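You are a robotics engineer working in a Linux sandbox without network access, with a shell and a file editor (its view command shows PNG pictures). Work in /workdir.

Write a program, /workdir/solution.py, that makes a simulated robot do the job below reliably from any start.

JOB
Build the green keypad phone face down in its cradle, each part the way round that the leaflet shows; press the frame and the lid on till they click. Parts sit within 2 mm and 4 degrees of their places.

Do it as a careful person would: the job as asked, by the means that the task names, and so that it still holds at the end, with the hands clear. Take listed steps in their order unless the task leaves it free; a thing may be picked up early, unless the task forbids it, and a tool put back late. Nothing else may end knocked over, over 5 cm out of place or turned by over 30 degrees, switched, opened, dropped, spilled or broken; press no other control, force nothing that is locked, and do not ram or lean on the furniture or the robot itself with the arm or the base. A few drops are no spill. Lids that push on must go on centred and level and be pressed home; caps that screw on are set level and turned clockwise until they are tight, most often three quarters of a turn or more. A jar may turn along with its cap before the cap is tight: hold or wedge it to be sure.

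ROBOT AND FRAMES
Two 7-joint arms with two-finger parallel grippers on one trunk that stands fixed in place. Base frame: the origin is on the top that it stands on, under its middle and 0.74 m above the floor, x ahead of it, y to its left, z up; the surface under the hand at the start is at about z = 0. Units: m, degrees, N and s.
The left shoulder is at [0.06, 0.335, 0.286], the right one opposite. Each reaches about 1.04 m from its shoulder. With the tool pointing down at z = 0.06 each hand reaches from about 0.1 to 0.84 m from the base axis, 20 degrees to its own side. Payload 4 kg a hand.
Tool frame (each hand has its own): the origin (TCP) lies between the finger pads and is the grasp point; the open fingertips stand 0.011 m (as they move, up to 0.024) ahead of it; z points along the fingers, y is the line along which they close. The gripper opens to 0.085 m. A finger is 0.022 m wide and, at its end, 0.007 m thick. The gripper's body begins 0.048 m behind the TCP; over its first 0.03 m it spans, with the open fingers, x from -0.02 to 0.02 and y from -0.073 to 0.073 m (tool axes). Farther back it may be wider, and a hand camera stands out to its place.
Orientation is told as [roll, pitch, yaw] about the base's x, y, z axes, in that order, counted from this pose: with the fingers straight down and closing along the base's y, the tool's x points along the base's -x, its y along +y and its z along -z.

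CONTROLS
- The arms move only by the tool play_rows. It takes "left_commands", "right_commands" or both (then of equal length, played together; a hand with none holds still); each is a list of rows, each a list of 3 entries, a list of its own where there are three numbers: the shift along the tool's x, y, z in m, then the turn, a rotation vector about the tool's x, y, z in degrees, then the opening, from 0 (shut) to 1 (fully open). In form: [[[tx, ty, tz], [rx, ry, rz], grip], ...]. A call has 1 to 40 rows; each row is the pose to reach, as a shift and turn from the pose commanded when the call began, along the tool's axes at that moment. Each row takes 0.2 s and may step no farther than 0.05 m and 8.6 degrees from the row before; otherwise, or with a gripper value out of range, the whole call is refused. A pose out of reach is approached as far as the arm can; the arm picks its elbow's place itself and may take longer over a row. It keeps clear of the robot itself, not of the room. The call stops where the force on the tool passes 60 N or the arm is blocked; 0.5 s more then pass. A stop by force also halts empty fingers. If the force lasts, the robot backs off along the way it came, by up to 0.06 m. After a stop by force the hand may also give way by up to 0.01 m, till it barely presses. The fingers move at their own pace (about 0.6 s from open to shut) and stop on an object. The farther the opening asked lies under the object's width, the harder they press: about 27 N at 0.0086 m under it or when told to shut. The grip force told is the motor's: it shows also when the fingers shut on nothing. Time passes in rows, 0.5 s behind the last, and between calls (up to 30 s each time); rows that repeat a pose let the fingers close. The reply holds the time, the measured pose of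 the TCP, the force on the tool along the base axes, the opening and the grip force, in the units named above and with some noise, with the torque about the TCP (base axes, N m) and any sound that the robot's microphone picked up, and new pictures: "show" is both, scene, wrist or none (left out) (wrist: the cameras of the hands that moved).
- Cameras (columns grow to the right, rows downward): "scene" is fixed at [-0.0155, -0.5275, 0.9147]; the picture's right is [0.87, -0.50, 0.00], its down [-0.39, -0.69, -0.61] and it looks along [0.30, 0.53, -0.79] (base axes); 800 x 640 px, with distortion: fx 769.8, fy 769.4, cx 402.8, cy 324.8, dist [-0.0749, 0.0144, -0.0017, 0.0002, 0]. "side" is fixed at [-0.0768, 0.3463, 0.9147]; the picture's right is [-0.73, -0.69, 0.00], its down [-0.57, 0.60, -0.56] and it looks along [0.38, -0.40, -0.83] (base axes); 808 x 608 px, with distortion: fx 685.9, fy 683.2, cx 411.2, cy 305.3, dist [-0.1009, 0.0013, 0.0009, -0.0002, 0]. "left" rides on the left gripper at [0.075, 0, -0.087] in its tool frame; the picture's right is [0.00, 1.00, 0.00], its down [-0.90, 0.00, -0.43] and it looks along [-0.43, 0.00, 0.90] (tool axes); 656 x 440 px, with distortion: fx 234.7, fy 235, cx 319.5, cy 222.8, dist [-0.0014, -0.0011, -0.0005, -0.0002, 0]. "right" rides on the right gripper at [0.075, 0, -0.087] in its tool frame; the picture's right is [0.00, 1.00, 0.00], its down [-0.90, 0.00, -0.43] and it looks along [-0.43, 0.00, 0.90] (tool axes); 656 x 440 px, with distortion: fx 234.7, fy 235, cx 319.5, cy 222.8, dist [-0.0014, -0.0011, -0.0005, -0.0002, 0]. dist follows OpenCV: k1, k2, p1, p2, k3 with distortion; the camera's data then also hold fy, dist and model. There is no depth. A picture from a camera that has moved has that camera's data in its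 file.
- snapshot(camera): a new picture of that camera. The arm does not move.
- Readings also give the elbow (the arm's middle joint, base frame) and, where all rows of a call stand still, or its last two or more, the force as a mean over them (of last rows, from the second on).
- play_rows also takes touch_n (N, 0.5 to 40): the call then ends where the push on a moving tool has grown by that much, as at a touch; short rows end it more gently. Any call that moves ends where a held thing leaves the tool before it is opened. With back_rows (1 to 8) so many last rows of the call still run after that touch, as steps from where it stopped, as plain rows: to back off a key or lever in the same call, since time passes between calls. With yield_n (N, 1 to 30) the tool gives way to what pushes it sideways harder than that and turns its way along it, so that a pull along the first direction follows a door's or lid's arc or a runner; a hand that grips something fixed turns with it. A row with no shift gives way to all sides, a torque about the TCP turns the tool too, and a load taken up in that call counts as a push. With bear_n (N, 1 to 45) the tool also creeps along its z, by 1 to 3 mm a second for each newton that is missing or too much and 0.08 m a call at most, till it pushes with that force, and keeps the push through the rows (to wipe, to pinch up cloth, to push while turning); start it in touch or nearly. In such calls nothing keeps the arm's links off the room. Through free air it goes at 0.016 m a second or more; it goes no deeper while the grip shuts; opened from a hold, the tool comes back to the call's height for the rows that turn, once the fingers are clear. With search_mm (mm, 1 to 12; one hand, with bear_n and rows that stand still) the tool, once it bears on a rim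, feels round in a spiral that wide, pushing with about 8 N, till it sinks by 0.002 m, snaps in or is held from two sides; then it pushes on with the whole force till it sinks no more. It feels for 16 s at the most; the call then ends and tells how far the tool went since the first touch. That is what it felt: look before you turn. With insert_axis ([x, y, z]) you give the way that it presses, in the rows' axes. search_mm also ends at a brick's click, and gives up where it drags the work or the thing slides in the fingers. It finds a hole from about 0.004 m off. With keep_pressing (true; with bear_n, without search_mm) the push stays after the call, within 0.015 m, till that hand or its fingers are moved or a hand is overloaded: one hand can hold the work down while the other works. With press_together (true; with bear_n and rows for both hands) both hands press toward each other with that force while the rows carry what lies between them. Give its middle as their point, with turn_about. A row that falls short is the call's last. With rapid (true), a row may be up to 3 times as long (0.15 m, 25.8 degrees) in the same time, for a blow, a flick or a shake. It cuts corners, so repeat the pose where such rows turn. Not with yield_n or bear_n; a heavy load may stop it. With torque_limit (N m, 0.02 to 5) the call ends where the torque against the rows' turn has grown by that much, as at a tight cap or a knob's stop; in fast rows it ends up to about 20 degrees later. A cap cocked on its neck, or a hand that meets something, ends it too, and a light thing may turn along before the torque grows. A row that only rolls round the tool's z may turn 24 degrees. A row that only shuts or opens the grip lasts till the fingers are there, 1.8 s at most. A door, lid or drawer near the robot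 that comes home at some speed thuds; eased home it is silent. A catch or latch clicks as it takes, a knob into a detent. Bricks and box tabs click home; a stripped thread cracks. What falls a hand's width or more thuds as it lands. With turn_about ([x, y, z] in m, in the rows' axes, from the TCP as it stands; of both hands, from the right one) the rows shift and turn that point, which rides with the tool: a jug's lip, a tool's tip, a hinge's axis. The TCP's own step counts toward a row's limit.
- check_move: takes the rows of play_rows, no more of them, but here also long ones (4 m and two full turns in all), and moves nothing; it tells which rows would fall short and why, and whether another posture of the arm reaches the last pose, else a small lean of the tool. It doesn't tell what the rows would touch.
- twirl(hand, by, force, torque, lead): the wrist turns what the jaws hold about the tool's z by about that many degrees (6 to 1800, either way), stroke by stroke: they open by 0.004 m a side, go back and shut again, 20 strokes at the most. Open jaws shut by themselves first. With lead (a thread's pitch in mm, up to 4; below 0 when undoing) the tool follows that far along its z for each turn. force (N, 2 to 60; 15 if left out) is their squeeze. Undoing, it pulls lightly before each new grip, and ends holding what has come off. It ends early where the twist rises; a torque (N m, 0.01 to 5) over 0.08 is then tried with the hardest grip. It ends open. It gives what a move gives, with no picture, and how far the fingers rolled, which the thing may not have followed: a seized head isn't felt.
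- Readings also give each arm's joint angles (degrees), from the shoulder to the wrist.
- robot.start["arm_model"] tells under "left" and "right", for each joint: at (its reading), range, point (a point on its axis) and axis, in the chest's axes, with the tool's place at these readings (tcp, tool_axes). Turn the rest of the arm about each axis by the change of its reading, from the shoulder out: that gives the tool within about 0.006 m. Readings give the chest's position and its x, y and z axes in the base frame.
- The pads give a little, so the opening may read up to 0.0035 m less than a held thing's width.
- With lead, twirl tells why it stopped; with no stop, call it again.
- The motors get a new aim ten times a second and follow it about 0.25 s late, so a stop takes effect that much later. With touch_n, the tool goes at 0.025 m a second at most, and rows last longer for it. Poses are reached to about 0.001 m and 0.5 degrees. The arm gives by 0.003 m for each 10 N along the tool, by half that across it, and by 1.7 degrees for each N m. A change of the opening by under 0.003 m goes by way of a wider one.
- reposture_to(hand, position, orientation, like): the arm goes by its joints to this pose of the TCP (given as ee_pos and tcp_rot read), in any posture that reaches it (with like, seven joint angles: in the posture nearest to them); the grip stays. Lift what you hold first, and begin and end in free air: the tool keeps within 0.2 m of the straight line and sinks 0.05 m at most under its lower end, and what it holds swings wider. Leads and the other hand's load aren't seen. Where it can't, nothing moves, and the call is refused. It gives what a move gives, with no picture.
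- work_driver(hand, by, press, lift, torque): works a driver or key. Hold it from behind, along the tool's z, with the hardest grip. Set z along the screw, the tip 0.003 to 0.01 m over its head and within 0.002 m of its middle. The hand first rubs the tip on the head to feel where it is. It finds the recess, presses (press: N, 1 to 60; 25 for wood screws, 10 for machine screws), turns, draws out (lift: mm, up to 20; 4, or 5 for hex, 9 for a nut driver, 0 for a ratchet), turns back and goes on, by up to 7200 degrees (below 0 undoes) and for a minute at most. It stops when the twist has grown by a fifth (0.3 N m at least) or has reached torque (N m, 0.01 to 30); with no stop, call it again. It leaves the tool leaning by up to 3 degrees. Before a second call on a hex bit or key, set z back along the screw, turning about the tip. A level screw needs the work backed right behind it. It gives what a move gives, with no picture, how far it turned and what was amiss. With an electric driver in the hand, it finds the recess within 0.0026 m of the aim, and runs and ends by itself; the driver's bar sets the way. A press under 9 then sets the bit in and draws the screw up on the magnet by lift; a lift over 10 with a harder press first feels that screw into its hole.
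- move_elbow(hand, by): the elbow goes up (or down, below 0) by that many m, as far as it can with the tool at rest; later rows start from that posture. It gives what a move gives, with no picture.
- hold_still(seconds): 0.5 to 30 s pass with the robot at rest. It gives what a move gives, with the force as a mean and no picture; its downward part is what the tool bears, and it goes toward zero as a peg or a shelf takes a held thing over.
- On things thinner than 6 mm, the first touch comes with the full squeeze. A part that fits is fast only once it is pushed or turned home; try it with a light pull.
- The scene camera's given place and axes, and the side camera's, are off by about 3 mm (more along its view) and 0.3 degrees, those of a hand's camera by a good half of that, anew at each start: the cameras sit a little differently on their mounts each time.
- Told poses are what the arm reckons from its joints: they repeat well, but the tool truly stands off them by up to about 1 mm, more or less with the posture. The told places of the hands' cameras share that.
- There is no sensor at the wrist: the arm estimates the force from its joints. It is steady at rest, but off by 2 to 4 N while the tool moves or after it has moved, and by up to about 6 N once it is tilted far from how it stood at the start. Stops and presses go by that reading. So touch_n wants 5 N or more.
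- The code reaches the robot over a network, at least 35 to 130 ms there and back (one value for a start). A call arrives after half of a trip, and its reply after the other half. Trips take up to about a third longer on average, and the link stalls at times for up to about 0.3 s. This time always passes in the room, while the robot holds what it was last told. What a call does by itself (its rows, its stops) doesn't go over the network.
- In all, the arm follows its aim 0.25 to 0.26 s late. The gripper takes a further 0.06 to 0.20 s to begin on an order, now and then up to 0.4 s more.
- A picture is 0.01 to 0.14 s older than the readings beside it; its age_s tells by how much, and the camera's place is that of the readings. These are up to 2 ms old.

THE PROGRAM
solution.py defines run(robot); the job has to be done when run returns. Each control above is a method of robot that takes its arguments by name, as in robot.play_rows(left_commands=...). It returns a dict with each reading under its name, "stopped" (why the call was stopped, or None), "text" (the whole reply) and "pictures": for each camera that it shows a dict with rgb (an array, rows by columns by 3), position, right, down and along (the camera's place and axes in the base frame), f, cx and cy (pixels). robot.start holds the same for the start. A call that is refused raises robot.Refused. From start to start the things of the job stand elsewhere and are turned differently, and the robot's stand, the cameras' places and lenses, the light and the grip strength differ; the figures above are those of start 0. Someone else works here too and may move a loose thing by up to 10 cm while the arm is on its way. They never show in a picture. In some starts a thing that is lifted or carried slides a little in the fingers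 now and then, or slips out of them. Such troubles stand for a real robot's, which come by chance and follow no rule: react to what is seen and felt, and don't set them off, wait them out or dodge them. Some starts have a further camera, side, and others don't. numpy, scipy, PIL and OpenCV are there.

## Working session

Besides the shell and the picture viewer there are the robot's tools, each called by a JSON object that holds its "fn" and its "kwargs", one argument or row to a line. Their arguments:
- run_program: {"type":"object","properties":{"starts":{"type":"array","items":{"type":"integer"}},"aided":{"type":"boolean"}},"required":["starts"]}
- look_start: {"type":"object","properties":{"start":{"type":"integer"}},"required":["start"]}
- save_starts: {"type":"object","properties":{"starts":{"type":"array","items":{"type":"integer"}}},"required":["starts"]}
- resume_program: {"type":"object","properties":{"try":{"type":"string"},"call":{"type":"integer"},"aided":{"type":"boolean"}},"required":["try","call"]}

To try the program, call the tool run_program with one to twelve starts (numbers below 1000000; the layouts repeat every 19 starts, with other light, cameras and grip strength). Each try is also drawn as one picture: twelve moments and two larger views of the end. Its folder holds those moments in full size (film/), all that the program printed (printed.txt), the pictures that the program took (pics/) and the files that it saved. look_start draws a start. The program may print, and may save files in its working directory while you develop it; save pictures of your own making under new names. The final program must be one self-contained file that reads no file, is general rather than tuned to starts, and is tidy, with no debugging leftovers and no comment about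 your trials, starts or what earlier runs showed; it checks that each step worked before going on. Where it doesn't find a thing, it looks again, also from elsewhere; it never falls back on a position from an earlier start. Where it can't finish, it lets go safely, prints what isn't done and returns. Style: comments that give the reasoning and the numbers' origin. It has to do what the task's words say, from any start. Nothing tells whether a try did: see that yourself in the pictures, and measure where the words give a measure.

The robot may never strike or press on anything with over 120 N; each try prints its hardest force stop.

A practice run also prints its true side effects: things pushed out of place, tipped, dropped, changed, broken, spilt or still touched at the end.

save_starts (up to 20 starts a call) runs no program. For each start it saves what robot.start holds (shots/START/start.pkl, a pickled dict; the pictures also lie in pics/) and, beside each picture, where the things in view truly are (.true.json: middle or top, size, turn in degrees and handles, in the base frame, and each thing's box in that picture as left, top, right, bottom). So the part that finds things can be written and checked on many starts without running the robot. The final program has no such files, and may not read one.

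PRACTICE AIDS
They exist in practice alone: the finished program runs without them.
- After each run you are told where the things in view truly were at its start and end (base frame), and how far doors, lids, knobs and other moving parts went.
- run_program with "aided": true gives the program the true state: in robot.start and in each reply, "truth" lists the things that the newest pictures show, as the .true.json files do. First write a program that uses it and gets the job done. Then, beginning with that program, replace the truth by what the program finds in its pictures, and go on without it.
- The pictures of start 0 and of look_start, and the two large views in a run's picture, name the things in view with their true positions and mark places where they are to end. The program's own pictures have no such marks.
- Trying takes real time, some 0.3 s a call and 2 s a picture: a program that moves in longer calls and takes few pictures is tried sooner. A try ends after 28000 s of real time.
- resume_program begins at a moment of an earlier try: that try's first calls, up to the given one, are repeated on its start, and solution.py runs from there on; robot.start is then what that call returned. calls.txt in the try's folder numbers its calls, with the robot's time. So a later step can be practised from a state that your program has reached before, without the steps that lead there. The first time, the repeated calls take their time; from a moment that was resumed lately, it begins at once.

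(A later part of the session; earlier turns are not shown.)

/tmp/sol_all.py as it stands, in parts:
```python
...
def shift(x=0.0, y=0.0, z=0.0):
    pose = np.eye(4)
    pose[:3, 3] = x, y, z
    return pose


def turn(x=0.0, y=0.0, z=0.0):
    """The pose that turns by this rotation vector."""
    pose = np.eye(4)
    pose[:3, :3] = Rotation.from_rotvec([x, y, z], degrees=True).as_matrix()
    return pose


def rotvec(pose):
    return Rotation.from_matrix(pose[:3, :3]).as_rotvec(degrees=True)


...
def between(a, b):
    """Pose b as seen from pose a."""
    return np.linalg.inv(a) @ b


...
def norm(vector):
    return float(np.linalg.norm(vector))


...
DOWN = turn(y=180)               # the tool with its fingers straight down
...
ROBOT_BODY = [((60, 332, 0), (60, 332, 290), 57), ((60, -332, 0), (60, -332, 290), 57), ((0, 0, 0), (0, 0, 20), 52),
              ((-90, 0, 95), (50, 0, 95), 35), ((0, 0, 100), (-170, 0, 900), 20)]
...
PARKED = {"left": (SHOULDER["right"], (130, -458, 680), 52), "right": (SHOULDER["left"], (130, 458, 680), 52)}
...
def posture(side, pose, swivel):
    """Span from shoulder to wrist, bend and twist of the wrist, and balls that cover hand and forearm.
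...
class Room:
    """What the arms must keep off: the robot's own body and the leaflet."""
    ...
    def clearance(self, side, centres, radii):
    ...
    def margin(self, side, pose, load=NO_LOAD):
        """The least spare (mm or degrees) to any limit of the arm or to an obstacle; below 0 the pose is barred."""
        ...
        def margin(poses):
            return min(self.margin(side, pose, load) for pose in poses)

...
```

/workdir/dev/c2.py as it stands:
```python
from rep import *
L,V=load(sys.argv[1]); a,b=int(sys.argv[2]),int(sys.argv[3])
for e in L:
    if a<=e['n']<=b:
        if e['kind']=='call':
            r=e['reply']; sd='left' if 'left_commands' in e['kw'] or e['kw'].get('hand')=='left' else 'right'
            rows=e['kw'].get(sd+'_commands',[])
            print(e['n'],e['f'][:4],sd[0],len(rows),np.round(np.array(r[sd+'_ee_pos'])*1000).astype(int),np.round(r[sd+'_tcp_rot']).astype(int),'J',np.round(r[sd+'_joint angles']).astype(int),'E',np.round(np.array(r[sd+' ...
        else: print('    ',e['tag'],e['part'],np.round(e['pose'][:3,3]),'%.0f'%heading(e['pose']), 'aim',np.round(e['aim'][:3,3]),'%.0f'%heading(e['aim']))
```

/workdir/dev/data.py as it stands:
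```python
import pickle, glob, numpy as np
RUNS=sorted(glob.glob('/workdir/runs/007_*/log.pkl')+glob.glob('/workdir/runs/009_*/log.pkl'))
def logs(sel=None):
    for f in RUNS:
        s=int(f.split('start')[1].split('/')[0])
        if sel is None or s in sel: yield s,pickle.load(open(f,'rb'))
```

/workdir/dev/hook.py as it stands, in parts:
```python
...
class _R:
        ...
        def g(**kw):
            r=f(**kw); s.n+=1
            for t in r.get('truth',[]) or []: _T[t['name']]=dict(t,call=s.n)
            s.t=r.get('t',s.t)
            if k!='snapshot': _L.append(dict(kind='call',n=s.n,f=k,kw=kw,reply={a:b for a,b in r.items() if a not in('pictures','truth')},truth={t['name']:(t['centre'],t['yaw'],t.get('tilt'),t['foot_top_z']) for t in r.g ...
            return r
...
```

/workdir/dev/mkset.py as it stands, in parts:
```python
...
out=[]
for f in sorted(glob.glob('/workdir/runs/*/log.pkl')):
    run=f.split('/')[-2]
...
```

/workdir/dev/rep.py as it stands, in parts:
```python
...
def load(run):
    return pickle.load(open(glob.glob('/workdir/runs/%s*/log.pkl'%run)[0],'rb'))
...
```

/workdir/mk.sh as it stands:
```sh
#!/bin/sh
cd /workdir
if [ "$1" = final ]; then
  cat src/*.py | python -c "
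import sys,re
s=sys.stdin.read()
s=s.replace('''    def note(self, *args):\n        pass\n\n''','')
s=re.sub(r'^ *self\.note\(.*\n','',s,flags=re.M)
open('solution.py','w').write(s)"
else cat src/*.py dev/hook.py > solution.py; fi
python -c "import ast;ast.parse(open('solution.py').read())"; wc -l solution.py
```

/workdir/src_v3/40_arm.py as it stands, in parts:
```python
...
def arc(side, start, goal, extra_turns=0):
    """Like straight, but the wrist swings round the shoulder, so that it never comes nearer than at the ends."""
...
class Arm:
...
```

{"fn": "save_starts", "kwargs": {
  "starts": [300,301,302,303,304,305,306,307,308,309,310,311,312,313,314,315,316,317,318,319]
}}

```text
shots/300: start.pkl, pics/000_scene.true.json, pics/000_right.true.json, pics/000_left.true.json, pics/000_side.true.json
shots/301: start.pkl, pics/000_scene.true.json, pics/000_right.true.json, pics/000_left.true.json, pics/000_side.true.json
shots/302: start.pkl, pics/000_scene.true.json, pics/000_right.true.json, pics/000_left.true.json, pics/000_side.true.json
shots/303: start.pkl, pics/000_scene.true.json, pics/000_right.true.json, pics/000_left.true.json, pics/000_side.true.json
shots/304: start.pkl, pics/000_scene.true.json, pics/000_right.true.json, pics/000_left.true.json, pics/000_side.true.json
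shots/305: start.pkl, pics/000_scene.true.json, pics/000_right.true.json, pics/000_left.true.json, pics/000_side.true.json
shots/306: start.pkl, pics/000_scene.true.json, pics/000_right.true.json, pics/000_left.true.json, pics/000_side.true.json
shots/307: start.pkl, pics/000_scene.true.json, pics/000_right.true.json, pics/000_left.true.json, pics/000_side.true.json
shots/308: start.pkl, pics/000_scene.true.json, pics/000_right.true.json, pics/000_left.true.json, pics/000_side.true.json
shots/309: start.pkl, pics/000_scene.true.json, pics/000_right.true.json, pics/000_left.true.json, pics/000_side.true.json
shots/310: start.pkl, pics/000_scene.true.json, pics/000_right.true.json, pics/000_left.true.json, pics/000_side.true.json
shots/311: start.pkl, pics/000_scene.true.json, pics/000_right.true.json, pics/000_left.true.json, pics/000_side.true.json
shots/312: start.pkl, pics/000_scene.true.json, pics/000_right.true.json, pics/000_left.true.json, pics/000_side.true.json
shots/313: start.pkl, pics/000_scene.true.json, pics/000_right.true.json, pics/000_left.true.json, pics/000_side.true.json
shots/314: start.pkl, pics/000_scene.true.json, pics/000_right.true.json, pics/000_left.true.json, pics/000_side.true.json
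shots/315: start.pkl, pics/000_scene.true.json, pics/000_right.true.json, pics/000_left.true.json, pics/000_side.true.json
shots/316: start.pkl, pics/000_scene.true.json, pics/000_right.true.json, pics/000_left.true.json, pics/000_side.true.json
shots/317: start.pkl, pics/000_scene.true.json, pics/000_right.true.json, pics/000_left.true.json, pics/000_side.true.json
shots/318: start.pkl, pics/000_scene.true.json, pics/000_right.true.json, pics/000_left.true.json, pics/000_side.true.json
shots/319: start.pkl, pics/000_scene.true.json, pics/000_right.true.json, pics/000_left.true.json, pics/000_side.true.json
```

```bash
cd /workdir/dev && python - <<'E'
from lib import *
import os
for s in sorted(os.listdir('../shots'),key=int):
    d=pickle.load(open('../shots/%s/start.pkl'%s,'rb'))
    f=lambda k:np.round(np.array(d[k])*(1000 if 'pos' in k or 'elbow' in k else 1)).astype(int)
    print(s,int(s)%19,'L',f('left_ee_pos'),f('left_tcp_rot')[2],f('left_joint angles'),'R',f('right_ee_pos'),f('right_tcp_rot')[2],f('right_joint angles'))
E
python c2.py 030_start221 246 290
```

```text
0 0 L [507 196 243] 0 [ -5  29 -34  86  17  70 149] R [ 450 -305  258] 0 [-46  43 -89  98  43  83 132]
1 1 L [430 416 249] 0 [  33   20   62  104  -19   68 -146] R [376 -17 257] 0 [ 42  21  -4  90   1  69 134]
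2 2 L [413 201 312] 0 [-12  13 -40  94   9  76 151] R [450 -90 306] 0 [ 16  23 -23  80   9  79 141]
3 3 L [451 305 255] 0 [-45  34 -76  98  34  76 141] R [ 433 -152  305] 0 [ -6  20 -44  88  14  77 141]
4 4 L [457  43 270] 0 [ 24  28 -20  78   9  75 136] R [ 450 -375  250] 0 [  47   32   82  102  -33   76 -137]
5 5 L [517 167 243] 0 [ -5  33 -42  82  22  73 142] R [ 475 -263  256] 0 [-35  36 -74  93  36  78 137]
6 6 L [418 348 330] 0 [119 -44  72  96  42  98 133] R [375 -27 321] 0 [ 40  18  -5  82   2  80 135]
7 7 L [431 159 311] 0 [ -5  19 -41  88  12  78 143] R [ 418 -192  339] 0 [-18  16 -51  88  12  82 146]
8 8 L [471 273 285] 0 [-36  31 -70  90  30  79 143] R [ 433 -156  285] 0 [ -5  20 -41  92  14  73 142]
9 9 L [540  57 308] 0 [ 18  37 -25  58  15  88 141] R [ 391 -377  338] 0 [107 -38  72  99  36  94 143]
10 10 L [369 274 330] 0 [ -58   29 -100  100   28   86  134] R [ 447 -108  308] 0 [  7  23 -35  82  13  79 138]
11 11 L [457 293 338] 0 [-41  25 -70  86  24  86 151] R [ 447 -108  247] 0 [ 10  25 -29  90  13  69 139]
12 12 L [376 -18 269] 0 [ 35  25 -19  83   8  73 125] R [ 407 -455  336] 0 [  24   10   53   94   -8   80 -150]
13 13 L [410 207 270] 0 [-15  16 -43 100  11  69 149] R [448 -99 263] 0 [ 10  25 -30  87  13  72 138]
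14 14 L [472 268 284] 0 [-31  27 -60  90  24  77 148] R [456 -62 245] 0 [ 20  28 -22  84  11  70 137]
15 15 L [544  -2 318] 0 [ 32  41  -6  45   4  94 144] R [ 435 -325  298] 0 [-52  40 -93  95  40  88 136]
16 16 L [445 117 310] 0 [  1  23 -42  83  16  80 137] R [ 519 -263  290] 0 [-24  32 -54  81  26  81 150]
17 17 L [467 278 312] 0 [-37  28 -69  88  26  82 147] R [457 -51 265] 0 [ 22  27 -20  80   9  74 137]
18 18 L [541  54 282] 0 [ 19  37 -22  61  13  84 142] R [ 456 -295  288] 0 [-45  39 -87  93  39  86 135]
215 6 L [462 375 239] 0 [  40   27   68  101  -27   70 -145] R [374 -43 336] 0 [ 37  16  -7  82   2  82 136]
300 15 L [456  59 256] 0 [ 20  28 -22  82  11  72 137] R [ 442 -444  277] 0 [  28   21   62   97  -19   74 -142]
301 16 L [426 172 333] 0 [ -5  16 -38  87  10  81 147] R [ 497 -221  273] 0 [-23  33 -61  86  29  78 140]
302 17 L [387 248 344] 0 [-47  33 -99  94  32  91 127] R [369 -71 337] 0 [ 37  13  -4  86   1  81 139]
303 18 L [539  68 318] 0 [ 16  36 -26  58  15  89 142] R [ 441 -318  282] 0 [-50  41 -92  96  41  86 134]
304 0 L [438 139 259] 0 [  3  22 -33  93  12  69 141] R [ 494 -301  279] 0 [-35  31 -62  88  28  78 150]
305 1 L [449 306 264] 0 [-25  17 -37  98  11  68 165] R [452 -89 291] 0 [ 12  25 -30  82  12  77 137]
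306 2 L [461 288 308] 0 [-39  26 -67  89  24  81 150] R [ 435 -150  341] 0 [ -5  19 -44  82  14  84 142]
307 3 L [411 204 285] 0 [-31  26 -73  97  25  76 134] R [ 447 -109  243] 0 [  7  25 -33  90  14  68 137]
308 4 L [449  99 263] 0 [ 12  24 -27  87  11  72 139] R [ 446 -311  318] 0 [-49  36 -89  90  36  89 139]
309 5 L [517 168 249] 0 [ -6  33 -42  82  22  74 142] R [ 477 -262  315] 0 [-35  34 -77  85  34  87 139]
310 6 L [415 351 336] 0 [116 -40  74  96  38  95 138] R [ 446 -115  312] 0 [  7  22 -32  82  12  79 140]
311 7 L [445 116 274] 0 [  8  22 -30  88  12  73 140] R [ 426 -173  311] 0 [-11  18 -46  90  13  78 144]
312 8 L [455 298 255] 0 [-44  36 -78  98  36  77 139] R [366 -86 339] 0 [ 26  12 -16  88   3  81 138]
313 9 L [543   5 320] 0 [ 34  40   0  47   0  94 146] R [ 444 -443  257] 0 [  26   22   59   99  -20   70 -142]
314 10 L [460 291 328] 0 [-40  26 -70  87  25  84 150] R [458 -42 251] 0 [ 25  28 -16  81   8  72 138]
315 11 L [391 242 346] 0 [-29   8 -50  93   6  81 158] R [375 -29 276] 0 [ 39  19  -6  89   2  72 134]
316 12 L [375 -37 261] 0 [ 37  27 -19  81   9  73 123] R [ 433 -615  322] 0 [ -21   23   26   77  -10   83 -134]
317 13 L [490 236 262] 0 [-10  24 -32  89  13  71 156] R [451 -90 278] 0 [ 13  24 -28  84  12  74 138]
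318 14 L [402 222 284] 0 [-38  28 -81 100  28  77 132] R [ 444 -122  285] 0 [  3  23 -37  87  14  75 138]
319 15 L [374  25 272] 0 [ 40  20  -5  89   2  71 135] R [ 423 -341  332] 0 [118 -38  78  95  38  93 139]
246 play l 18 [ 299 -174   93] [ 0  0 48] J [ 46  51 -35  78  30  61  46] E [289 100 554]  
247 play l 10 [ 103 -484   96] [ 0 35 49] J [ 71  72 -22  34 -10  56  61] E [193 -46 421]  
248 play l 2 [ 102 -484   96] [ 0 35 49] J [ 71  72 -22  34 -10  55  61] E [194 -45 421]  
249 play l 2 [  93 -482   92] [ 0 35 48] J [ 72  71 -22  36 -10  54  61] E [191 -46 423]  
251 play l 1 [  94 -484   65] [ 0 35 48] J [ 71  73 -22  36 -10  52  62] E [194 -50 408]  
252 play l 2 [  93 -483   63] [ 0 35 48] J [ 72  74 -22  36 -10  52  62] E [193 -50 407]  
     measure middle frame [122.0 -454.0 4.0] 50 aim [93.0 -483.0 63.0] 48
     measure middle frame [155.0 -514.0 1.0] 50 aim [93.0 -483.0 63.0] 48
254 play l 18 [ 115 -458  155] [ 0 28 48] J [ 73  67 -18  29  -6  68  55] E [176 -39 452]  
255 play l 2 [ 115 -458  155] [ 0 28 48] J [ 73  67 -18  29  -6  68  55] E [176 -39 451]  
     trouble middle frame [115.0 -458.0 155.0] 48 aim [115.0 -458.0 155.0] 48
256 play l 2 [ 115 -458  155] [ 0 28 48] J [ 73  67 -18  29  -6  68  55] E [176 -39 451]  
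257 play l 1 [ 115 -458  155] [ 0 28 48] J [ 73  67 -18  29  -6  68  55] E [176 -39 451]  
258 play l 18 [ 115 -458  155] [ 0 28 48] J [ 73  67 -18  29  -6  68  55] E [176 -39 451]  
259 play l 2 [ 115 -458  155] [ 0 28 48] J [ 73  67 -18  29  -6  68  55] E [176 -39 451]  
260 play l 18 [ 115 -458  155] [ 0 28 48] J [ 73  67 -18  29  -6  68  55] E [176 -39 451]  
261 play l 2 [ 115 -458  155] [ 0 28 48] J [ 73  67 -18  29  -6  68  55] E [176 -39 451]  
     trouble middle frame [115.0 -458.0 155.0] 48 aim [115.0 -458.0 155.0] 48
262 play l 2 [ 115 -458  155] [ 0 28 48] J [ 73  67 -18  29  -6  68  55] E [176 -39 451]  
263 play l 1 [ 115 -458  155] [ 0 28 48] J [ 73  67 -18  29  -6  68  55] E [176 -39 451]  
264 play l 18 [ 115 -458  155] [ 0 28 48] J [ 73  67 -18  29  -6  68  55] E [176 -39 451]  
265 play l 2 [ 115 -458  155] [ 0 28 48] J [ 73  67 -18  29  -6  68  55] E [176 -39 451]  
266 play l 18 [ 115 -458  155] [ 0 28 48] J [ 73  67 -18  29  -6  68  55] E [176 -39 451]  
267 play l 2 [ 115 -458  155] [ 0 28 48] J [ 73  67 -18  29  -6  68  55] E [176 -39 451]  
     trouble middle frame [115.0 -458.0 155.0] 48 aim [115.0 -458.0 155.0] 48
268 play l 2 [ 115 -458  155] [ 0 28 48] J [ 73  67 -18  29  -6  68  55] E [176 -39 451]  
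269 play l 1 [ 115 -458  155] [ 0 28 48] J [ 73  67 -18  29  -6  68  55] E [176 -39 451]  
270 play l 18 [ 115 -458  155] [ 0 28 48] J [ 73  67 -18  29  -6  68  55] E [176 -39 451]  
271 play l 2 [ 115 -458  155] [ 0 28 48] J [ 73  67 -18  29  -6  68  55] E [176 -39 451]  
272 play l 18 [ 115 -458  155] [ 0 28 48] J [ 73  67 -18  29  -6  68  55] E [176 -39 451]  
273 play l 2 [ 115 -458  155] [ 0 28 48] J [ 73  67 -18  29  -6  68  55] E [176 -39 451]  
     trouble middle frame [115.0 -458.0 155.0] 48 aim [115.0 -458.0 155.0] 48
274 play l 2 [ 115 -458  155] [ 0 28 48] J [ 73  67 -18  29  -6  68  55] E [176 -39 451]  
275 play l 1 [ 115 -458  155] [ 0 28 48] J [ 73  67 -18  29  -6  68  55] E [176 -39 451]  
276 play l 18 [ 115 -458  155] [ 0 28 48] J [ 73  67 -18  29  -6  68  55] E [176 -39 451]  
277 play l 2 [ 115 -458  155] [ 0 28 48] J [ 73  67 -18  29  -6  68  55] E [176 -39 451]  
278 play l 18 [ 115 -458  155] [ 0 28 48] J [ 73  67 -18  29  -6  68  55] E [176 -39 451]  
279 play l 2 [ 115 -458  155] [ 0 28 48] J [ 73  67 -18  29  -6  68  55] E [176 -39 451]  
     trouble middle frame [115.0 -458.0 155.0] 48 aim [115.0 -458.0 155.0] 48
280 play l 2 [ 115 -458  155] [ 0 28 48] J [ 73  67 -18  29  -6  68  55] E [176 -39 451]  
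281 play l 1 [ 115 -458  155] [ 0 28 48] J [ 73  67 -18  29  -6  68  55] E [176 -39 451]  
282 play l 18 [ 115 -458  155] [ 0 28 48] J [ 73  67 -18  29  -6  68  55] E [176 -39 451]  
283 play l 2 [ 115 -458  155] [ 0 28 48] J [ 73  67 -18  29  -6  68  55] E [176 -39 451]  
284 play l 3 [ 122 -477   61] [-2 41 49] J [ 64  72 -28  47 -12  41  70] E [238 -28 418]  
286 play l 2 [ 159 -509   60] [-2 41 49] J [ 67  80 -27  26 -11  54  69] E [230 -48 362]  
     measure middle frame [156.0 -515.0 1.0] 50 aim [159.0 -509.0 61.0] 50
288 play l 18 [324   0 156] [ 0  3 50] J [ 39  26 -14 104   5  50  75] E [206 219 664]  
289 play l 18 [331  29 184] [   0    0 -174] J [ 62  21  19 106  -8  54 -45] E [138 198 678]  
290 play l 18 [459 390 199] [   0    0 -103] J [ 22  23  42 105 -18  59 -50] E [217 274 672]  
```

```bash
cd /workdir/dev && python - <<'E'
from rep import *
import os,collections
for r in sorted(glob.glob('/workdir/runs/0[23][0-9]_*/log.pkl')):
    if r.split('/')[3][:3] not in ('026','027','028','029','030'): continue
    try: L,V=pickle.load(open(r,'rb'))
    except Exception: continue
    last=None
    for e in L:
        if e['kind']=='call':
            for l in e['reply']['text'].split('\n'):
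                if 'out of reach' in l:
                    sd=l.split()[0]; k=l[l.index('('):][:150]
                    if k[8:40]!=last: print(r.split('/')[3],e['n'],sd[0],np.round(np.array(e['reply'][sd+'_ee_pos'])*1000).astype(int),np.round(e['reply'][sd+'_tcp_rot']).astype(int),np.round(e['reply'][sd+'_joint angles']).astype(int),k)
                    last=k[8:40]
E
```

```text
Traceback (most recent call last):
  File "<stdin>", line 12, in <module>
ValueError: substring not found
```

```bash
cd /workdir/dev && cat > short.py <<'E'
from rep import *
for r in sorted(glob.glob('/workdir/runs/*/log.pkl')):
    if r.split('/')[3][:3] not in sys.argv[1:]: continue
    try: L,V=pickle.load(open(r,'rb'))
    except Exception: continue
    last=None
    for e in L:
        if e['kind']=='call':
            for l in e['reply']['text'].split('\n'):
                if 'out of reach' in l:
                    sd=l.split()[0]; k=l[l.index('can:')+4:][:170]
                    if (sd,e['reply'][sd+'_ee_pos'][0]//0.005)!=last: print(r.split('/')[3][-9:],e['n'],sd[0],np.round(np.array(e['reply'][sd+'_ee_pos'])*1000).astype(int),np.round(e['reply'][sd+'_tcp_rot']).astype(int),np.round(e['reply'][sd+'_joint angles']).astype(int),k)
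                    last=(sd,e['reply'][sd+'_ee_pos'][0]//0.005)
E
python short.py 026 027 029 030 | cut -c1-260 | tail -40
```

```text
_start213 157 l [151 721 200] [   0    0 -103] [-65  20  16 104  -6  57   7]  row 1
_start213 280 r [ 150 -719  200] [  0   0 103] [-66  19  14 105  -6  56   6]  row 1
_start213 369 l [150 720 200] [   0    0 -103] [-77  19   0 104   0  56   0]  row 1
_start213 401 r [ 150 -720  201] [  0   0 103] [-57  20  26 105 -10  58  11]  row 1
_start214 3 l [150 721 200] [   0    0 -103] [-51  21  35 105 -14  58  15]  row 1
_start214 14 r [ 151 -719  200] [  0   0 103] [-68  19  13 105  -5  56   5]  row 1
_start214 108 l [150 720 201] [   0    0 -103] [-54  20  30 105 -12  58  12]  row 1
_start214 220 r [ 151 -720  199] [  0   0 103] [-68  19  12 105  -5  57   5]  row 1
_start215 1 l [362  64 238] [-1  0  1] [  93   48   99  102  -48   89 -170]  row 10 (row 10: the arm would meet the other arm; short by 0.009 m and 0.0 degrees)
_start216 3 l [150 720 200] [   0    0 -103] [-70  19  10 105  -4  56   5]  row 1
_start216 14 r [ 150 -720  200] [  0   0 103] [-54  20  31 105 -12  58  13]  row 1
_start216 114 l [150 720 200] [   0    0 -103] [-56  20  28 105 -11  57  12]  row 1
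_start216 151 r [ 150 -719  200] [  0   0 103] [-64  19  17 105  -7  57   7]  row 1
_start216 210 l [151 721 200] [   0    0 -103] [-75  19   2 104  -1  57   1]  row 1
_start216 344 r [ 149 -720  200] [  0   0 103] [-65  19  16 105  -6  56   7]  row 1
_start216 505 l [151 720 199] [   0    0 -103] [-85  20 -10 104   4  57  -4]  row 1
_start217 3 l [150 720 200] [   0    0 -103] [-62  20  20 105  -8  57   8]  row 1
_start217 15 r [ 150 -720  200] [  0   0 103] [-68  19  13 105  -5  57   5]  row 1
_start217 96 l [150 720 200] [   0    0 -103] [-61  20  22 105  -9  57  10]  row 1
_start217 347 r [ 150 -720  201] [  0   0 103] [-63  19  19 105  -7  57   8]  row 1
_start217 472 l [150 720 200] [   0    0 -103] [-69  19  11 104  -4  57   5]  row 1
_start218 5 l [151 720 200] [   0    0 -103] [-59  20  24 105  -9  57  10]  row 1
_start218 17 r [ 150 -720  200] [  0   0 103] [-85  20 -10 104   4  56  -4]  row 1
_start218 446 l [150 720 200] [   0    0 -103] [-57  20  27 105 -11  58  12]  row 1
_start219 3 l [150 719 201] [   0    0 -103] [-76  19   1 104   0  57   1]  row 1
_start219 14 r [ 151 -719  201] [  0   0 103] [-50  21  36 105 -15  58  15]  row 1
_start219 93 l [150 719 200] [   0    0 -103] [-66  19  15 105  -6  57   6]  row 1
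_start219 299 r [ 151 -720  200] [  0   0 103] [-55  20  29 105 -11  58  11]  row 1
_start220 3 l [149 720 200] [   0    0 -103] [-64  19  17 105  -7  57   8]  row 1
_start220 14 r [ 151 -720  200] [  0   0 103] [-54  20  30 105 -12  57  13]  row 1
_start220 25 l [150 720 200] [   0    0 -103] [-60  20  22 105  -9  57  10]  row 1
_start220 460 r [ 150 -720  200] [  0   0 103] [-58  20  25 105 -10  57  10]  row 1
_start221 6 l [151 720 200] [   0    0 -103] [-52  21  34 105 -14  58  15]  row 1
_start221 18 r [ 151 -720  200] [  0   0 103] [-68  19  12 105  -4  57   5]  row 1
_start221 158 l [150 720 200] [   0    0 -102] [-53  21  32 105 -12  58  12]  row 1
_start221 243 r [ 150 -721  199] [  0   0 103] [-71  19   8 104  -3  57   4]  row 1
_start221 254 l [ 115 -458  155] [ 0 28 48] [ 73  67 -18  29  -6  68  55]  row 5 (row 5: the arm would meet the robot's body; short by 0.034 m and 7.0 degrees)
_start221 294 l [150 720 200] [   0    0 -103] [-49  22  38 105 -15  58  16]  row 1
_start221 379 r [ 151 -720  201] [  0   0 103] [-69  19  11 104  -4  57   4]  row 1
_start221 535 l [149 720 200] [   0    0 -103] [-65  19  17 105  -7  57   8]  row 1
```

```bash
cd /workdir/dev && sed -i "s/if 'out of reach' in l:/if 'out of reach' in l and '(' in l:/" short.py && python short.py 026 027 028 029 030 | cut -c1-230 | tail -40; python - <<'E'
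from rep import *
L,V=load('030_start221')
e=[e for e in L if e['kind']=='note' and e['n']==252][-1]
c=[e for e in L if e['kind']=='call' and e['n']==254][0]
rows=c['kw']['left_commands']; room=Room(); room.leaflet_foot=(470,0.15)
for r in rows[:12]:
    p=e['aim']@shift(*np.array(r[0])*1000)@turn(*r[1])
    sp,be,tw,ce,ra=posture('left',p,10)
    print(p[:3,3],rotvec(between(DOWN,p)),'%.0f'%room.margin('left',p),'span %.0f'%sp,'clear %.0f'%room.clearance('left',ce,ra),'elbow',ce[16])
print(c['reply']['text'][:1200])
print(e['lying']['middle frame'][:3,3])
E
```

```text
_start107 73 l [ 170 -306   79] [ 0 30 84] [ 59  48 -26  94  29  14  -3]  row 2 (row 2: the arm would meet the robot's body; short by 0.003 m and 0.0 degrees)
_start107 79 l [ 169 -306   78] [ 0 30 84] [ 59  48 -26  94  29  14  -3]  row 1 (row 1: the arm would meet the robot's body; short by 0.003 m and 0.0 degrees)
_start107 245 l [ 183 -375   88] [ 0  5 52] [ 71  71 -34  30  29  80  40]  row 5 (row 5: the arm would meet the robot's body; short by 0.005 m and 1.0 degrees)
_start215 1 l [362  64 238] [-1  0  1] [  93   48   99  102  -48   89 -170]  row 10 (row 10: the arm would meet the other arm; short by 0.009 m and 0.0 degrees)
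_start221 254 l [ 115 -458  155] [ 0 28 48] [ 73  67 -18  29  -6  68  55]  row 5 (row 5: the arm would meet the robot's body; short by 0.034 m and 7.0 degrees)Traceback (most recent call last):
  File "<stdin>", line 3, in <module>
IndexError: list index out of range
```

```bash
cd /workdir/dev && python - <<'E'
from rep import *
L,V=load('030_start221')
last=None
for e in L:
    if e['kind']=='call' and 'middle frame' in e['truth'] and e['n']<300:
        t=e['truth']['middle frame']
        if t!=last: print(e['n'],t)
        last=t
for e in L:
    if e['kind']=='note' and e['n']>240 and e['n']<256: print(e['n'],e['tag'],e['a'],e['b'],e['truth']['middle frame'])
E
python c2.py 030_start221 238 247
```

```text
1 ([0.123, -0.454, 0.01], -40.0, 4, [0.0, 0.02])
251 ([0.138, -0.48, 0.006], -40.0, 0, [0.0, 0.012])
252 ([0.157, -0.515, 0.006], -39.0, 0, [0.0, 0.012])
253 measure 0.4145636135312381 0.5233644859813084 {'name': 'middle frame', 'centre': [0.157, -0.515, 0.006], 'size': [0.054, 0.126, 0.012], 'yaw': -39.0, 'tilt': 0, 'foot_top_z': [0.0, 0.012], 'call': 253}
253 measure 0.36329326814850577 1.0 {'name': 'middle frame', 'centre': [0.157, -0.515, 0.006], 'size': [0.054, 0.126, 0.012], 'yaw': -39.0, 'tilt': 0, 'foot_top_z': [0.0, 0.012], 'call': 253}
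255 trouble 0 0 {'name': 'middle frame', 'centre': [0.157, -0.515, 0.006], 'size': [0.054, 0.126, 0.012], 'yaw': -39.0, 'tilt': 0, 'foot_top_z': [0.0, 0.012], 'call': 255}
239 play r 2 [ 305 -119   56] [  0   0 180] J [ 26  30 -19 128  24  25 -66] E [ 253 -242  650]  
     cradle cradle [351.0 -120.0 13.0] -0 aim [306.0 -119.0 55.0] 180
     base front shell [351.0 -120.0 13.0] -0 aim [306.0 -119.0 55.0] 180
     seated logic board [350.0 -120.0 17.0] -1 aim [306.0 -119.0 55.0] 180
241 play r 18 [ 360 -552  182] [  0   0 129] J [-41  18  -5 110   2  52 -15] E [ 154 -419  686]  
242 play r 8 [ 149 -721  199] [  0   0 103] J [-72  19   8 104  -4  57   4] E [  99 -465  682]  
243 move r 0 [ 150 -721  199] [  0   0 103] J [-71  19   8 104  -3  57   4] E [ 100 -464  683]  
244 play l 18 [394  97 200] [   0    0 -102] J [  45   20   14  103   -6   57 -107] E [167 231 681]  
245 play l 18 [336  31 137] [  0   0 134] J [ 34  27 -18 108  11  47 -11] E [221 229 661]  
246 play l 18 [ 299 -174   93] [ 0  0 48] J [ 46  51 -35  78  30  61  46] E [289 100 554]  
247 play l 10 [ 103 -484   96] [ 0 35 49] J [ 71  72 -22  34 -10  56  61] E [193 -46 421]  
```

```bash
cd /workdir/dev && python - <<'E'
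from rep import *
L,V=load('030_start221')
e=[e for e in L if e['kind']=='note' and e['n']==253][-1]
c=[e for e in L if e['kind']=='call' and e['n']==254][0]
rows=c['kw']['left_commands']; room=Room(); room.leaflet_foot=(470,0.15)
def caps(ce,ra):
    out=[]
    for s,en,r in ROBOT_BODY+[PARKED['left']]:
        s=np.array(s,float); ax=np.subtract(en,s); sh=np.clip((ce-s)@ax/(ax@ax),0,1); g=np.linalg.norm(ce-s-sh[:,None]*ax,axis=1)-r-ra; out.append((round(g.min()),int(g.argmin())))
    return out
for r in [[[0,0,0],[0,0,0]]]+rows[:18]:
    p=e['aim']@shift(*np.array(r[0])*1000)@turn(*r[1])
    sp,be,tw,ce,ra=posture('left',p,10)
    print(p[:3,3],rotvec(between(DOWN,p)),'%.0f'%room.margin('left',p),'span %.0f'%sp,caps(ce,ra),'elbow',ce[16])
print(c['reply']['text'][:1100])
E
```

```text
[93.4 -482.9 62.9] [14.6 32.9 -46.5] 8 span 703 [(312, 16), (13, 5), (325, 16), (255, 16), (164, 16), (35, 13)] elbow [165.2 -54.0 407.9]
[93.4 -482.9 93.6] [14.6 32.9 -46.5] 8 span 705 [(312, 16), (13, 5), (337, 16), (267, 16), (164, 16), (24, 13)] elbow [163.7 -49.7 422.1]
[93.4 -482.9 124.4] [14.6 32.9 -46.5] 8 span 709 [(312, 16), (13, 5), (347, 16), (277, 16), (164, 16), (14, 13)] elbow [161.8 -45.9 433.7]
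[93.4 -482.9 155.2] [14.6 32.9 -46.5] -2 span 713 [(312, 16), (13, 5), (353, 16), (284, 16), (163, 16), (3, 13)] elbow [159.6 -43.0 442.2]
[115.0 -458.9 155.2] [11.7 26.3 -47.0] -6 span 717 [(312, 16), (1, 5), (356, 16), (286, 16), (162, 16), (-1, 13)] elbow [158.0 -42.0 445.7]
[138.1 -433.3 155.2] [8.8 19.8 -47.4] -9 span 720 [(312, 16), (-4, 5), (357, 16), (287, 16), (161, 16), (-4, 13)] elbow [156.6 -41.8 447.1]
[162.2 -406.5 155.2] [5.9 13.2 -47.8] -8 span 723 [(312, 16), (0, 5), (355, 3), (287, 16), (160, 16), (-3, 13)] elbow [155.5 -42.1 447.0]
[187.1 -378.9 155.2] [2.9 6.6 -47.9] -4 span 724 [(312, 16), (14, 5), (341, 3), (286, 16), (159, 16), (1, 13)] elbow [154.8 -42.5 446.3]
[212.4 -350.8 155.2] [-0.0 0.0 -48.0] -1 span 725 [(312, 16), (25, 13), (329, 1), (286, 16), (159, 16), (9, 13)] elbow [154.6 -42.7 446.0]
[233.1 -313.6 155.2] [-0.0 0.0 -48.0] 23 span 695 [(312, 16), (36, 13), (310, 1), (278, 3), (185, 16), (28, 13)] elbow [172.8 -7.8 502.9]
[251.4 -277.3 155.2] [-0.0 0.0 -48.0] 47 span 666 [(311, 16), (52, 12), (294, 1), (258, 3), (206, 16), (55, 13)] elbow [186.0 21.3 536.9]
[267.4 -241.9 155.2] [-0.0 0.0 -48.0] 67 span 639 [(311, 16), (72, 12), (281, 1), (240, 3), (224, 16), (80, 12)] elbow [196.2 48.1 562.4]
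[281.3 -207.4 155.2] [-0.0 0.0 -48.0] 84 span 613 [(311, 16), (95, 12), (271, 1), (226, 3), (241, 16), (104, 12)] elbow [204.2 73.4 582.7]
[293.1 -174.0 155.2] [-0.0 0.0 -48.0] 91 span 588 [(311, 16), (120, 12), (264, 1), (215, 3), (256, 17), (129, 12)] elbow [210.2 97.5 599.5]
[303.0 -141.5 155.2] [-0.0 0.0 -48.0] 96 span 564 [(311, 16), (145, 12), (259, 1), (207, 3), (260, 5), (154, 12)] elbow [214.5 120.5 613.7]
[311.2 -110.2 155.2] [-0.0 0.0 -48.0] 102 span 542 [(311, 16), (171, 12), (256, 1), (202, 3), (258, 5), (180, 12)] elbow [217.1 142.6 625.9]
[317.8 -79.9 155.2] [-0.0 0.0 -48.0] 102 span 520 [(311, 16), (196, 12), (255, 1), (200, 3), (258, 5), (205, 12)] elbow [218.4 163.7 636.5]
[322.8 -50.8 155.2] [-0.0 0.0 -48.0] 98 span 500 [(311, 17), (220, 12), (256, 1), (201, 3), (260, 5), (229, 12)] elbow [218.2 183.9 645.7]
[326.5 -22.7 155.2] [-0.0 0.0 -48.0] 101 span 481 [(306, 17), (243, 12), (259, 1), (203, 3), (261, 12), (252, 12)] elbow [216.9 203.2 653.7]
t: 359.3
left_ee_pos: [0.1152, -0.4583, 0.1551]
left_tcp_rot: [0.1, 28.1, 48.1]
left_force: [-1.1, 1.3, 0.9]
left_moment: [0.04, 0.08, -0.04]
left_gripper_width: 0.0851
left_finger_force: 0.1
left_joint angles: [73.4, 67.1, -18.2, 28.9, -6.1, 68.1, 55.2]
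left_elbow: [0.176, -0.0391, 0.4521]
left hand out of reach, approached as far as the arm can: row 5 (row 5: the arm would meet the robot's body; short by 0.034 m and 7.0 degrees)
right_ee_pos: [0.1499, -0.7206, 0.1991]
right_tcp_rot: [-0.1, -0.2, 102.9]
right_force: [0.3, -1.7, -1.1]
right_moment: [0.33, 0.11, -0.05]
right_gripper_width: 0.0851
right_finger_force: 0.2
right_joint angles: [-71.2, 19.3, 8.0, 104.4, -3.3, 56.7, 3.6]
right_elbow: [0.1001, -0.464, 0.6831]
left joints allow a turn about the tool's z of: [0.0, -140.0]
chest position: [-0.0, 0.0001, 0.2857]
chest axes: [[1.0, 0.0, 0.0], [0.0, 1.0, 0.0], [0.0, 0.0, 1.0]]
```

```bash
cd /workdir && cat src/10_head.py src/20_models.py src/30_vision.py src/40_arm.py > solution.py && cat >> solution.py <<'E'

def run(robot):
    room=Room(); arm=Arm(robot,'left',room)
    def chk(poses,tag):
        steps=[between(arm.aim,p) for p in poses]
        rows=[[(s[:3,3]/1000).tolist(),rotvec(s).tolist(),1.0] for s in steps]
        try:
            r=robot.check_move(left_commands=rows); print(tag,len(rows),{k:v for k,v in r.items() if k!='pictures'})
        except robot.Refused as e: print(tag,'refused',e)
    goal=shift(150,720,200)@turn(z=257)@DOWN
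    chk(arc('left',arm.aim,goal,0),'direct')
    w=arc('left',arm.aim,goal,1); chk(w[::2]+w[-1:],'other sense')
    w=[arm.aim@turn(z=a) for a in range(20,300,20)]; chk(w,'spin+')
    w=[arm.aim@turn(z=-a) for a in range(20,300,20)]; chk(w,'spin-')
    chk(arc('left',arm.aim,shift(330,-170,238)@DOWN),'inward')
    print(robot.hold_still(seconds=0.5)['t'])
E
```

```text
(no output)
```

{"fn": "run_program", "kwargs": {
  "starts": [215],
  "aided": true
}}

```text
start 215: the program ran to its end; ended at 1 s after 6 calls; force stops 0; side effects: none; picture: runs/033_start215/film.png
truly, at the start (base frame, m): front shell middle [0.319, 0.282, 0.019], turned -103.0 degrees; rubber keypad middle [0.197, 0.309, 0.017], turned -103.0 degrees; small display middle [0.176, 0.217, 0.017], turned -103.0 degrees; earpiece middle [0.225, -0.059, 0.017], turned -97.0 degrees; logic board middle [0.298, 0.19, 0.017], turned -103.0 degrees; round loudspeaker middle [0.269, -0.064, 0.018], turned -97.0 degrees; square camera middle [0.263, -0.12, 0.018], turned -97.0 degrees; vibration motor middle [0.218, -0.114, 0.018], turned -97.0 degrees; slim battery middle [0.252, 0.0, 0.018], turned -97.0 degrees; middle frame middle [0.207, -0.293, 0.006], turned -83.0 degrees; battery lid middle [0.387, -0.177, 0.012], turned 17.0 degrees; keypad phone leaflet middle [0.597, 0.148, 0.133], turned -82.0 degrees; red scrap tray middle [0.31, 0.545, 0.011], turned -90.0 degrees; front parts board middle [0.264, 0.245, 0.008], turned -103.0 degrees; rear parts board middle [0.325, -0.067, 0.008], turned -97.0 degrees; camera leaflet middle [0.609, 0.7, 0.133], turned -90.0 degrees
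truly, at the end (base frame, m): front shell middle [0.319, 0.282, 0.019], turned -103.0 degrees; rubber keypad middle [0.197, 0.309, 0.017], turned -103.0 degrees; small display middle [0.176, 0.217, 0.017], turned -103.0 degrees; earpiece middle [0.225, -0.059, 0.017], turned -97.0 degrees; logic board middle [0.298, 0.19, 0.017], turned -103.0 degrees; round loudspeaker middle [0.269, -0.064, 0.018], turned -97.0 degrees; square camera middle [0.263, -0.12, 0.018], turned -97.0 degrees; vibration motor middle [0.218, -0.114, 0.018], turned -97.0 degrees; slim battery middle [0.252, 0.0, 0.018], turned -97.0 degrees; middle frame middle [0.207, -0.293, 0.006], turned -83.0 degrees; battery lid middle [0.387, -0.177, 0.012], turned 17.0 degrees; keypad phone leaflet middle [0.597, 0.148, 0.133], turned -82.0 degrees; red scrap tray middle [0.31, 0.545, 0.011], turned -90.0 degrees; front parts board middle [0.264, 0.245, 0.008], turned -103.0 degrees; rear parts board middle [0.325, -0.067, 0.008], turned -97.0 degrees; camera leaflet middle [0.609, 0.7, 0.133], turned -90.0 degrees
 'row 10, 11, 12, 13, 14, 15, 16 (row 10: the arm would meet the other arm; short by 0.005 m and 0.0 degrees; another posture of the arm reaches the last pose)', 'truth': [{'name': 'front shell', 'centre': [0.319, 0.282, 0.019], 'size': [0.054, 0.126, 0.008], 'yaw': -103.0, 'tilt': 0, 'foot_top_z': [0.015, 0.024]}, {'name': 'rubber keypad', 'centre': [0.197, 0.309, 0.017], 'size': [0.044, 0.046, 0.003], 'yaw': -103.0, 'tilt': 0, 'foot_top_z': [0.015, 0.018]}, {'name': 'small display', 'centre': [0.176, 0.217, 0.017], 'size': [0.04, 0.05, 0.003], 'yaw': -103.0, 'tilt': 0, 'foot_top_z': [0.015, 0.018]}, {'name': 'earpiece', 'centre': [0.225, -0.059, 0.017], 'size': [0.018, 0.009, 0.003], 'yaw':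 -97.0, 'tilt': 0, 'foot_top_z': [0.015, 0.018]}, {'name': 'logic board', 'centre': [0.298, 0.19, 0.017], 'size': [0.049, 0.121, 0.005], 'yaw': -103.0, 'tilt': 0, 'foot_top_z': [0.015, 0.02]}, {'name': 'round loudspeaker', 'centre': [0.269, -0.064, 0.018], 'size': [0.02, 0.02, 0.006], 'yaw': -97.0, 'tilt': 0, 'foot_top_z': [0.015, 0.021]}, {'name': 'square camera', 'centre': [0.263, -0.12, 0.018], 'size': [0.011, 0.011, 0.006], 'yaw': -97.0, 'tilt': 0, 'foot_top_z': [0.015, 0.021]}, {'name': 'vibration motor', 'centre': [0.218, -0.114, 0.018], 'size': [0.007, 0.016, 0.006], 'yaw': -97.0, 'tilt': 0, 'foot_top_z': [0.015, 0.021]}, {'name': 'slim battery', 'centre': [0.252, 0.0, 0.018], 'size': [0.038, 0.056, 0.006], 'yaw': -97.0, 'tilt': 0, 'foot_top_z': [0.015, 0.021]}, {'name': 'middle frame', 'centre': [0.207, -0.293, 0.006], 'size': [0.054, 0.126, 0.012], 'yaw': -83.0, 'tilt': 0, 'foot_top_z': [0.0, 0.012]}, {'name': 'battery lid', 'centre': [0.387, -0.177, 0.012], 'size': [0.054, 0.126, 0.009], 'yaw': 17.0, 'tilt': 6, 'foot_top_z': [0.0, 0.023]}, {'name': 'keypad phone leaflet', 'centre': [0.597, 0.148, 0.133], 'size': [0.42, 0.193, 0.265], 'yaw': -82.0, 'tilt': 0, 'foot_top_z': [0.0, 0.265]}, {'name': 'red scrap tray', 'centre': [0.31, 0.545, 0.011], 'size': [0.11, 0.085, 0.022], 'yaw': -90.0, 'tilt': 0, 'foot_top_z': [0.0, 0.022]}, {'name': 'front parts board', 'centre': [0.264, 0.245, 0.008], 'size': [0.19, 0.24, 0.015], 'yaw': -103.0, 'tilt': 0, 'foot_top_z': [0.0, 0.015]}, {'name': 'rear parts board', 'centre': [0.325, -0.067, 0.008], 'size': [0.19, 0.24, 0.015], 'yaw': -97.0, 'tilt': 0, 'foot_top_z': [0.0, 0.015]}, {'name': 'camera leaflet', 'centre': [0.609, 0.7, 0.133], 'size': [0.42, 0.193, 0.265], 'yaw': -90.0, 'tilt': 0, 'foot_top_z': [0.0, 0.265]}]}
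1.4
```

```bash
cd /workdir && ./mk.sh && sed "s/'truth': \[.*//" runs/033_start215/printed.txt | cut -c1-900
```

```text
1667 solution.py
direct 13 {'stopped': None, 'text': 'every row is in reach', 'every row is in reach': '', 
other sense 18 {'stopped': None, 'text': 'left hand would fall short: row 8, 9, 10, 11, 12, 13 (row 8: joint 6, 7 at its end (1 is at the shoulder); short by 0.029 m and 16.0 degrees; another posture of the arm reaches the last pose)', 'left hand would fall short': 'row 8, 9, 10, 11, 12, 13 (row 8: joint 6, 7 at its end (1 is at the shoulder); short by 0.029 m and 16.0 degrees; another posture of the arm reaches the last pose)', 
spin+ 14 {'stopped': None, 'text': 'left hand would fall short: row 10, 11, 12, 13, 14 (row 10: joint 6, 7 at its end (1 is at the shoulder); short by 0.001 m and 88.0 degrees; another posture of the arm reaches the last pose)', 'left hand would fall short': 'row 10, 11, 12, 13, 14 (row 10: joint 6, 7 at its end (1 is at the shoulder); short by 0.001 m and 88.0 degrees; another posture of the arm reaches the last pose)', 
spin- 14 {'stopped': None, 'text': 'left hand would fall short: row 4, 5, 6, 7, 8, 9, 10 (row 4: joint 6, 7 at its end (1 is at the shoulder); short by 0.002 m and 8.0 degrees; another posture of the arm reaches the last pose)', 'left hand would fall short': 'row 4, 5, 6, 7, 8, 9, 10 (row 4: joint 6, 7 at its end (1 is at the shoulder); short by 0.002 m and 8.0 degrees; another posture of the arm reaches the last pose)', 
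inward 16 {'stopped': None, 'text': 'left hand would fall short: row 10, 11, 12, 13, 14, 15, 16 (row 10: the arm would meet the other arm; short by 0.005 m and 0.0 degrees; another posture of the arm reaches the last pose)', 'left hand would fall short': 'row 10, 11, 12, 13, 14, 15, 16 (row 10: the arm would meet the other arm; short by 0.005 m and 0.0 degrees; another posture of the arm reaches the last pose)', 
1.4
```

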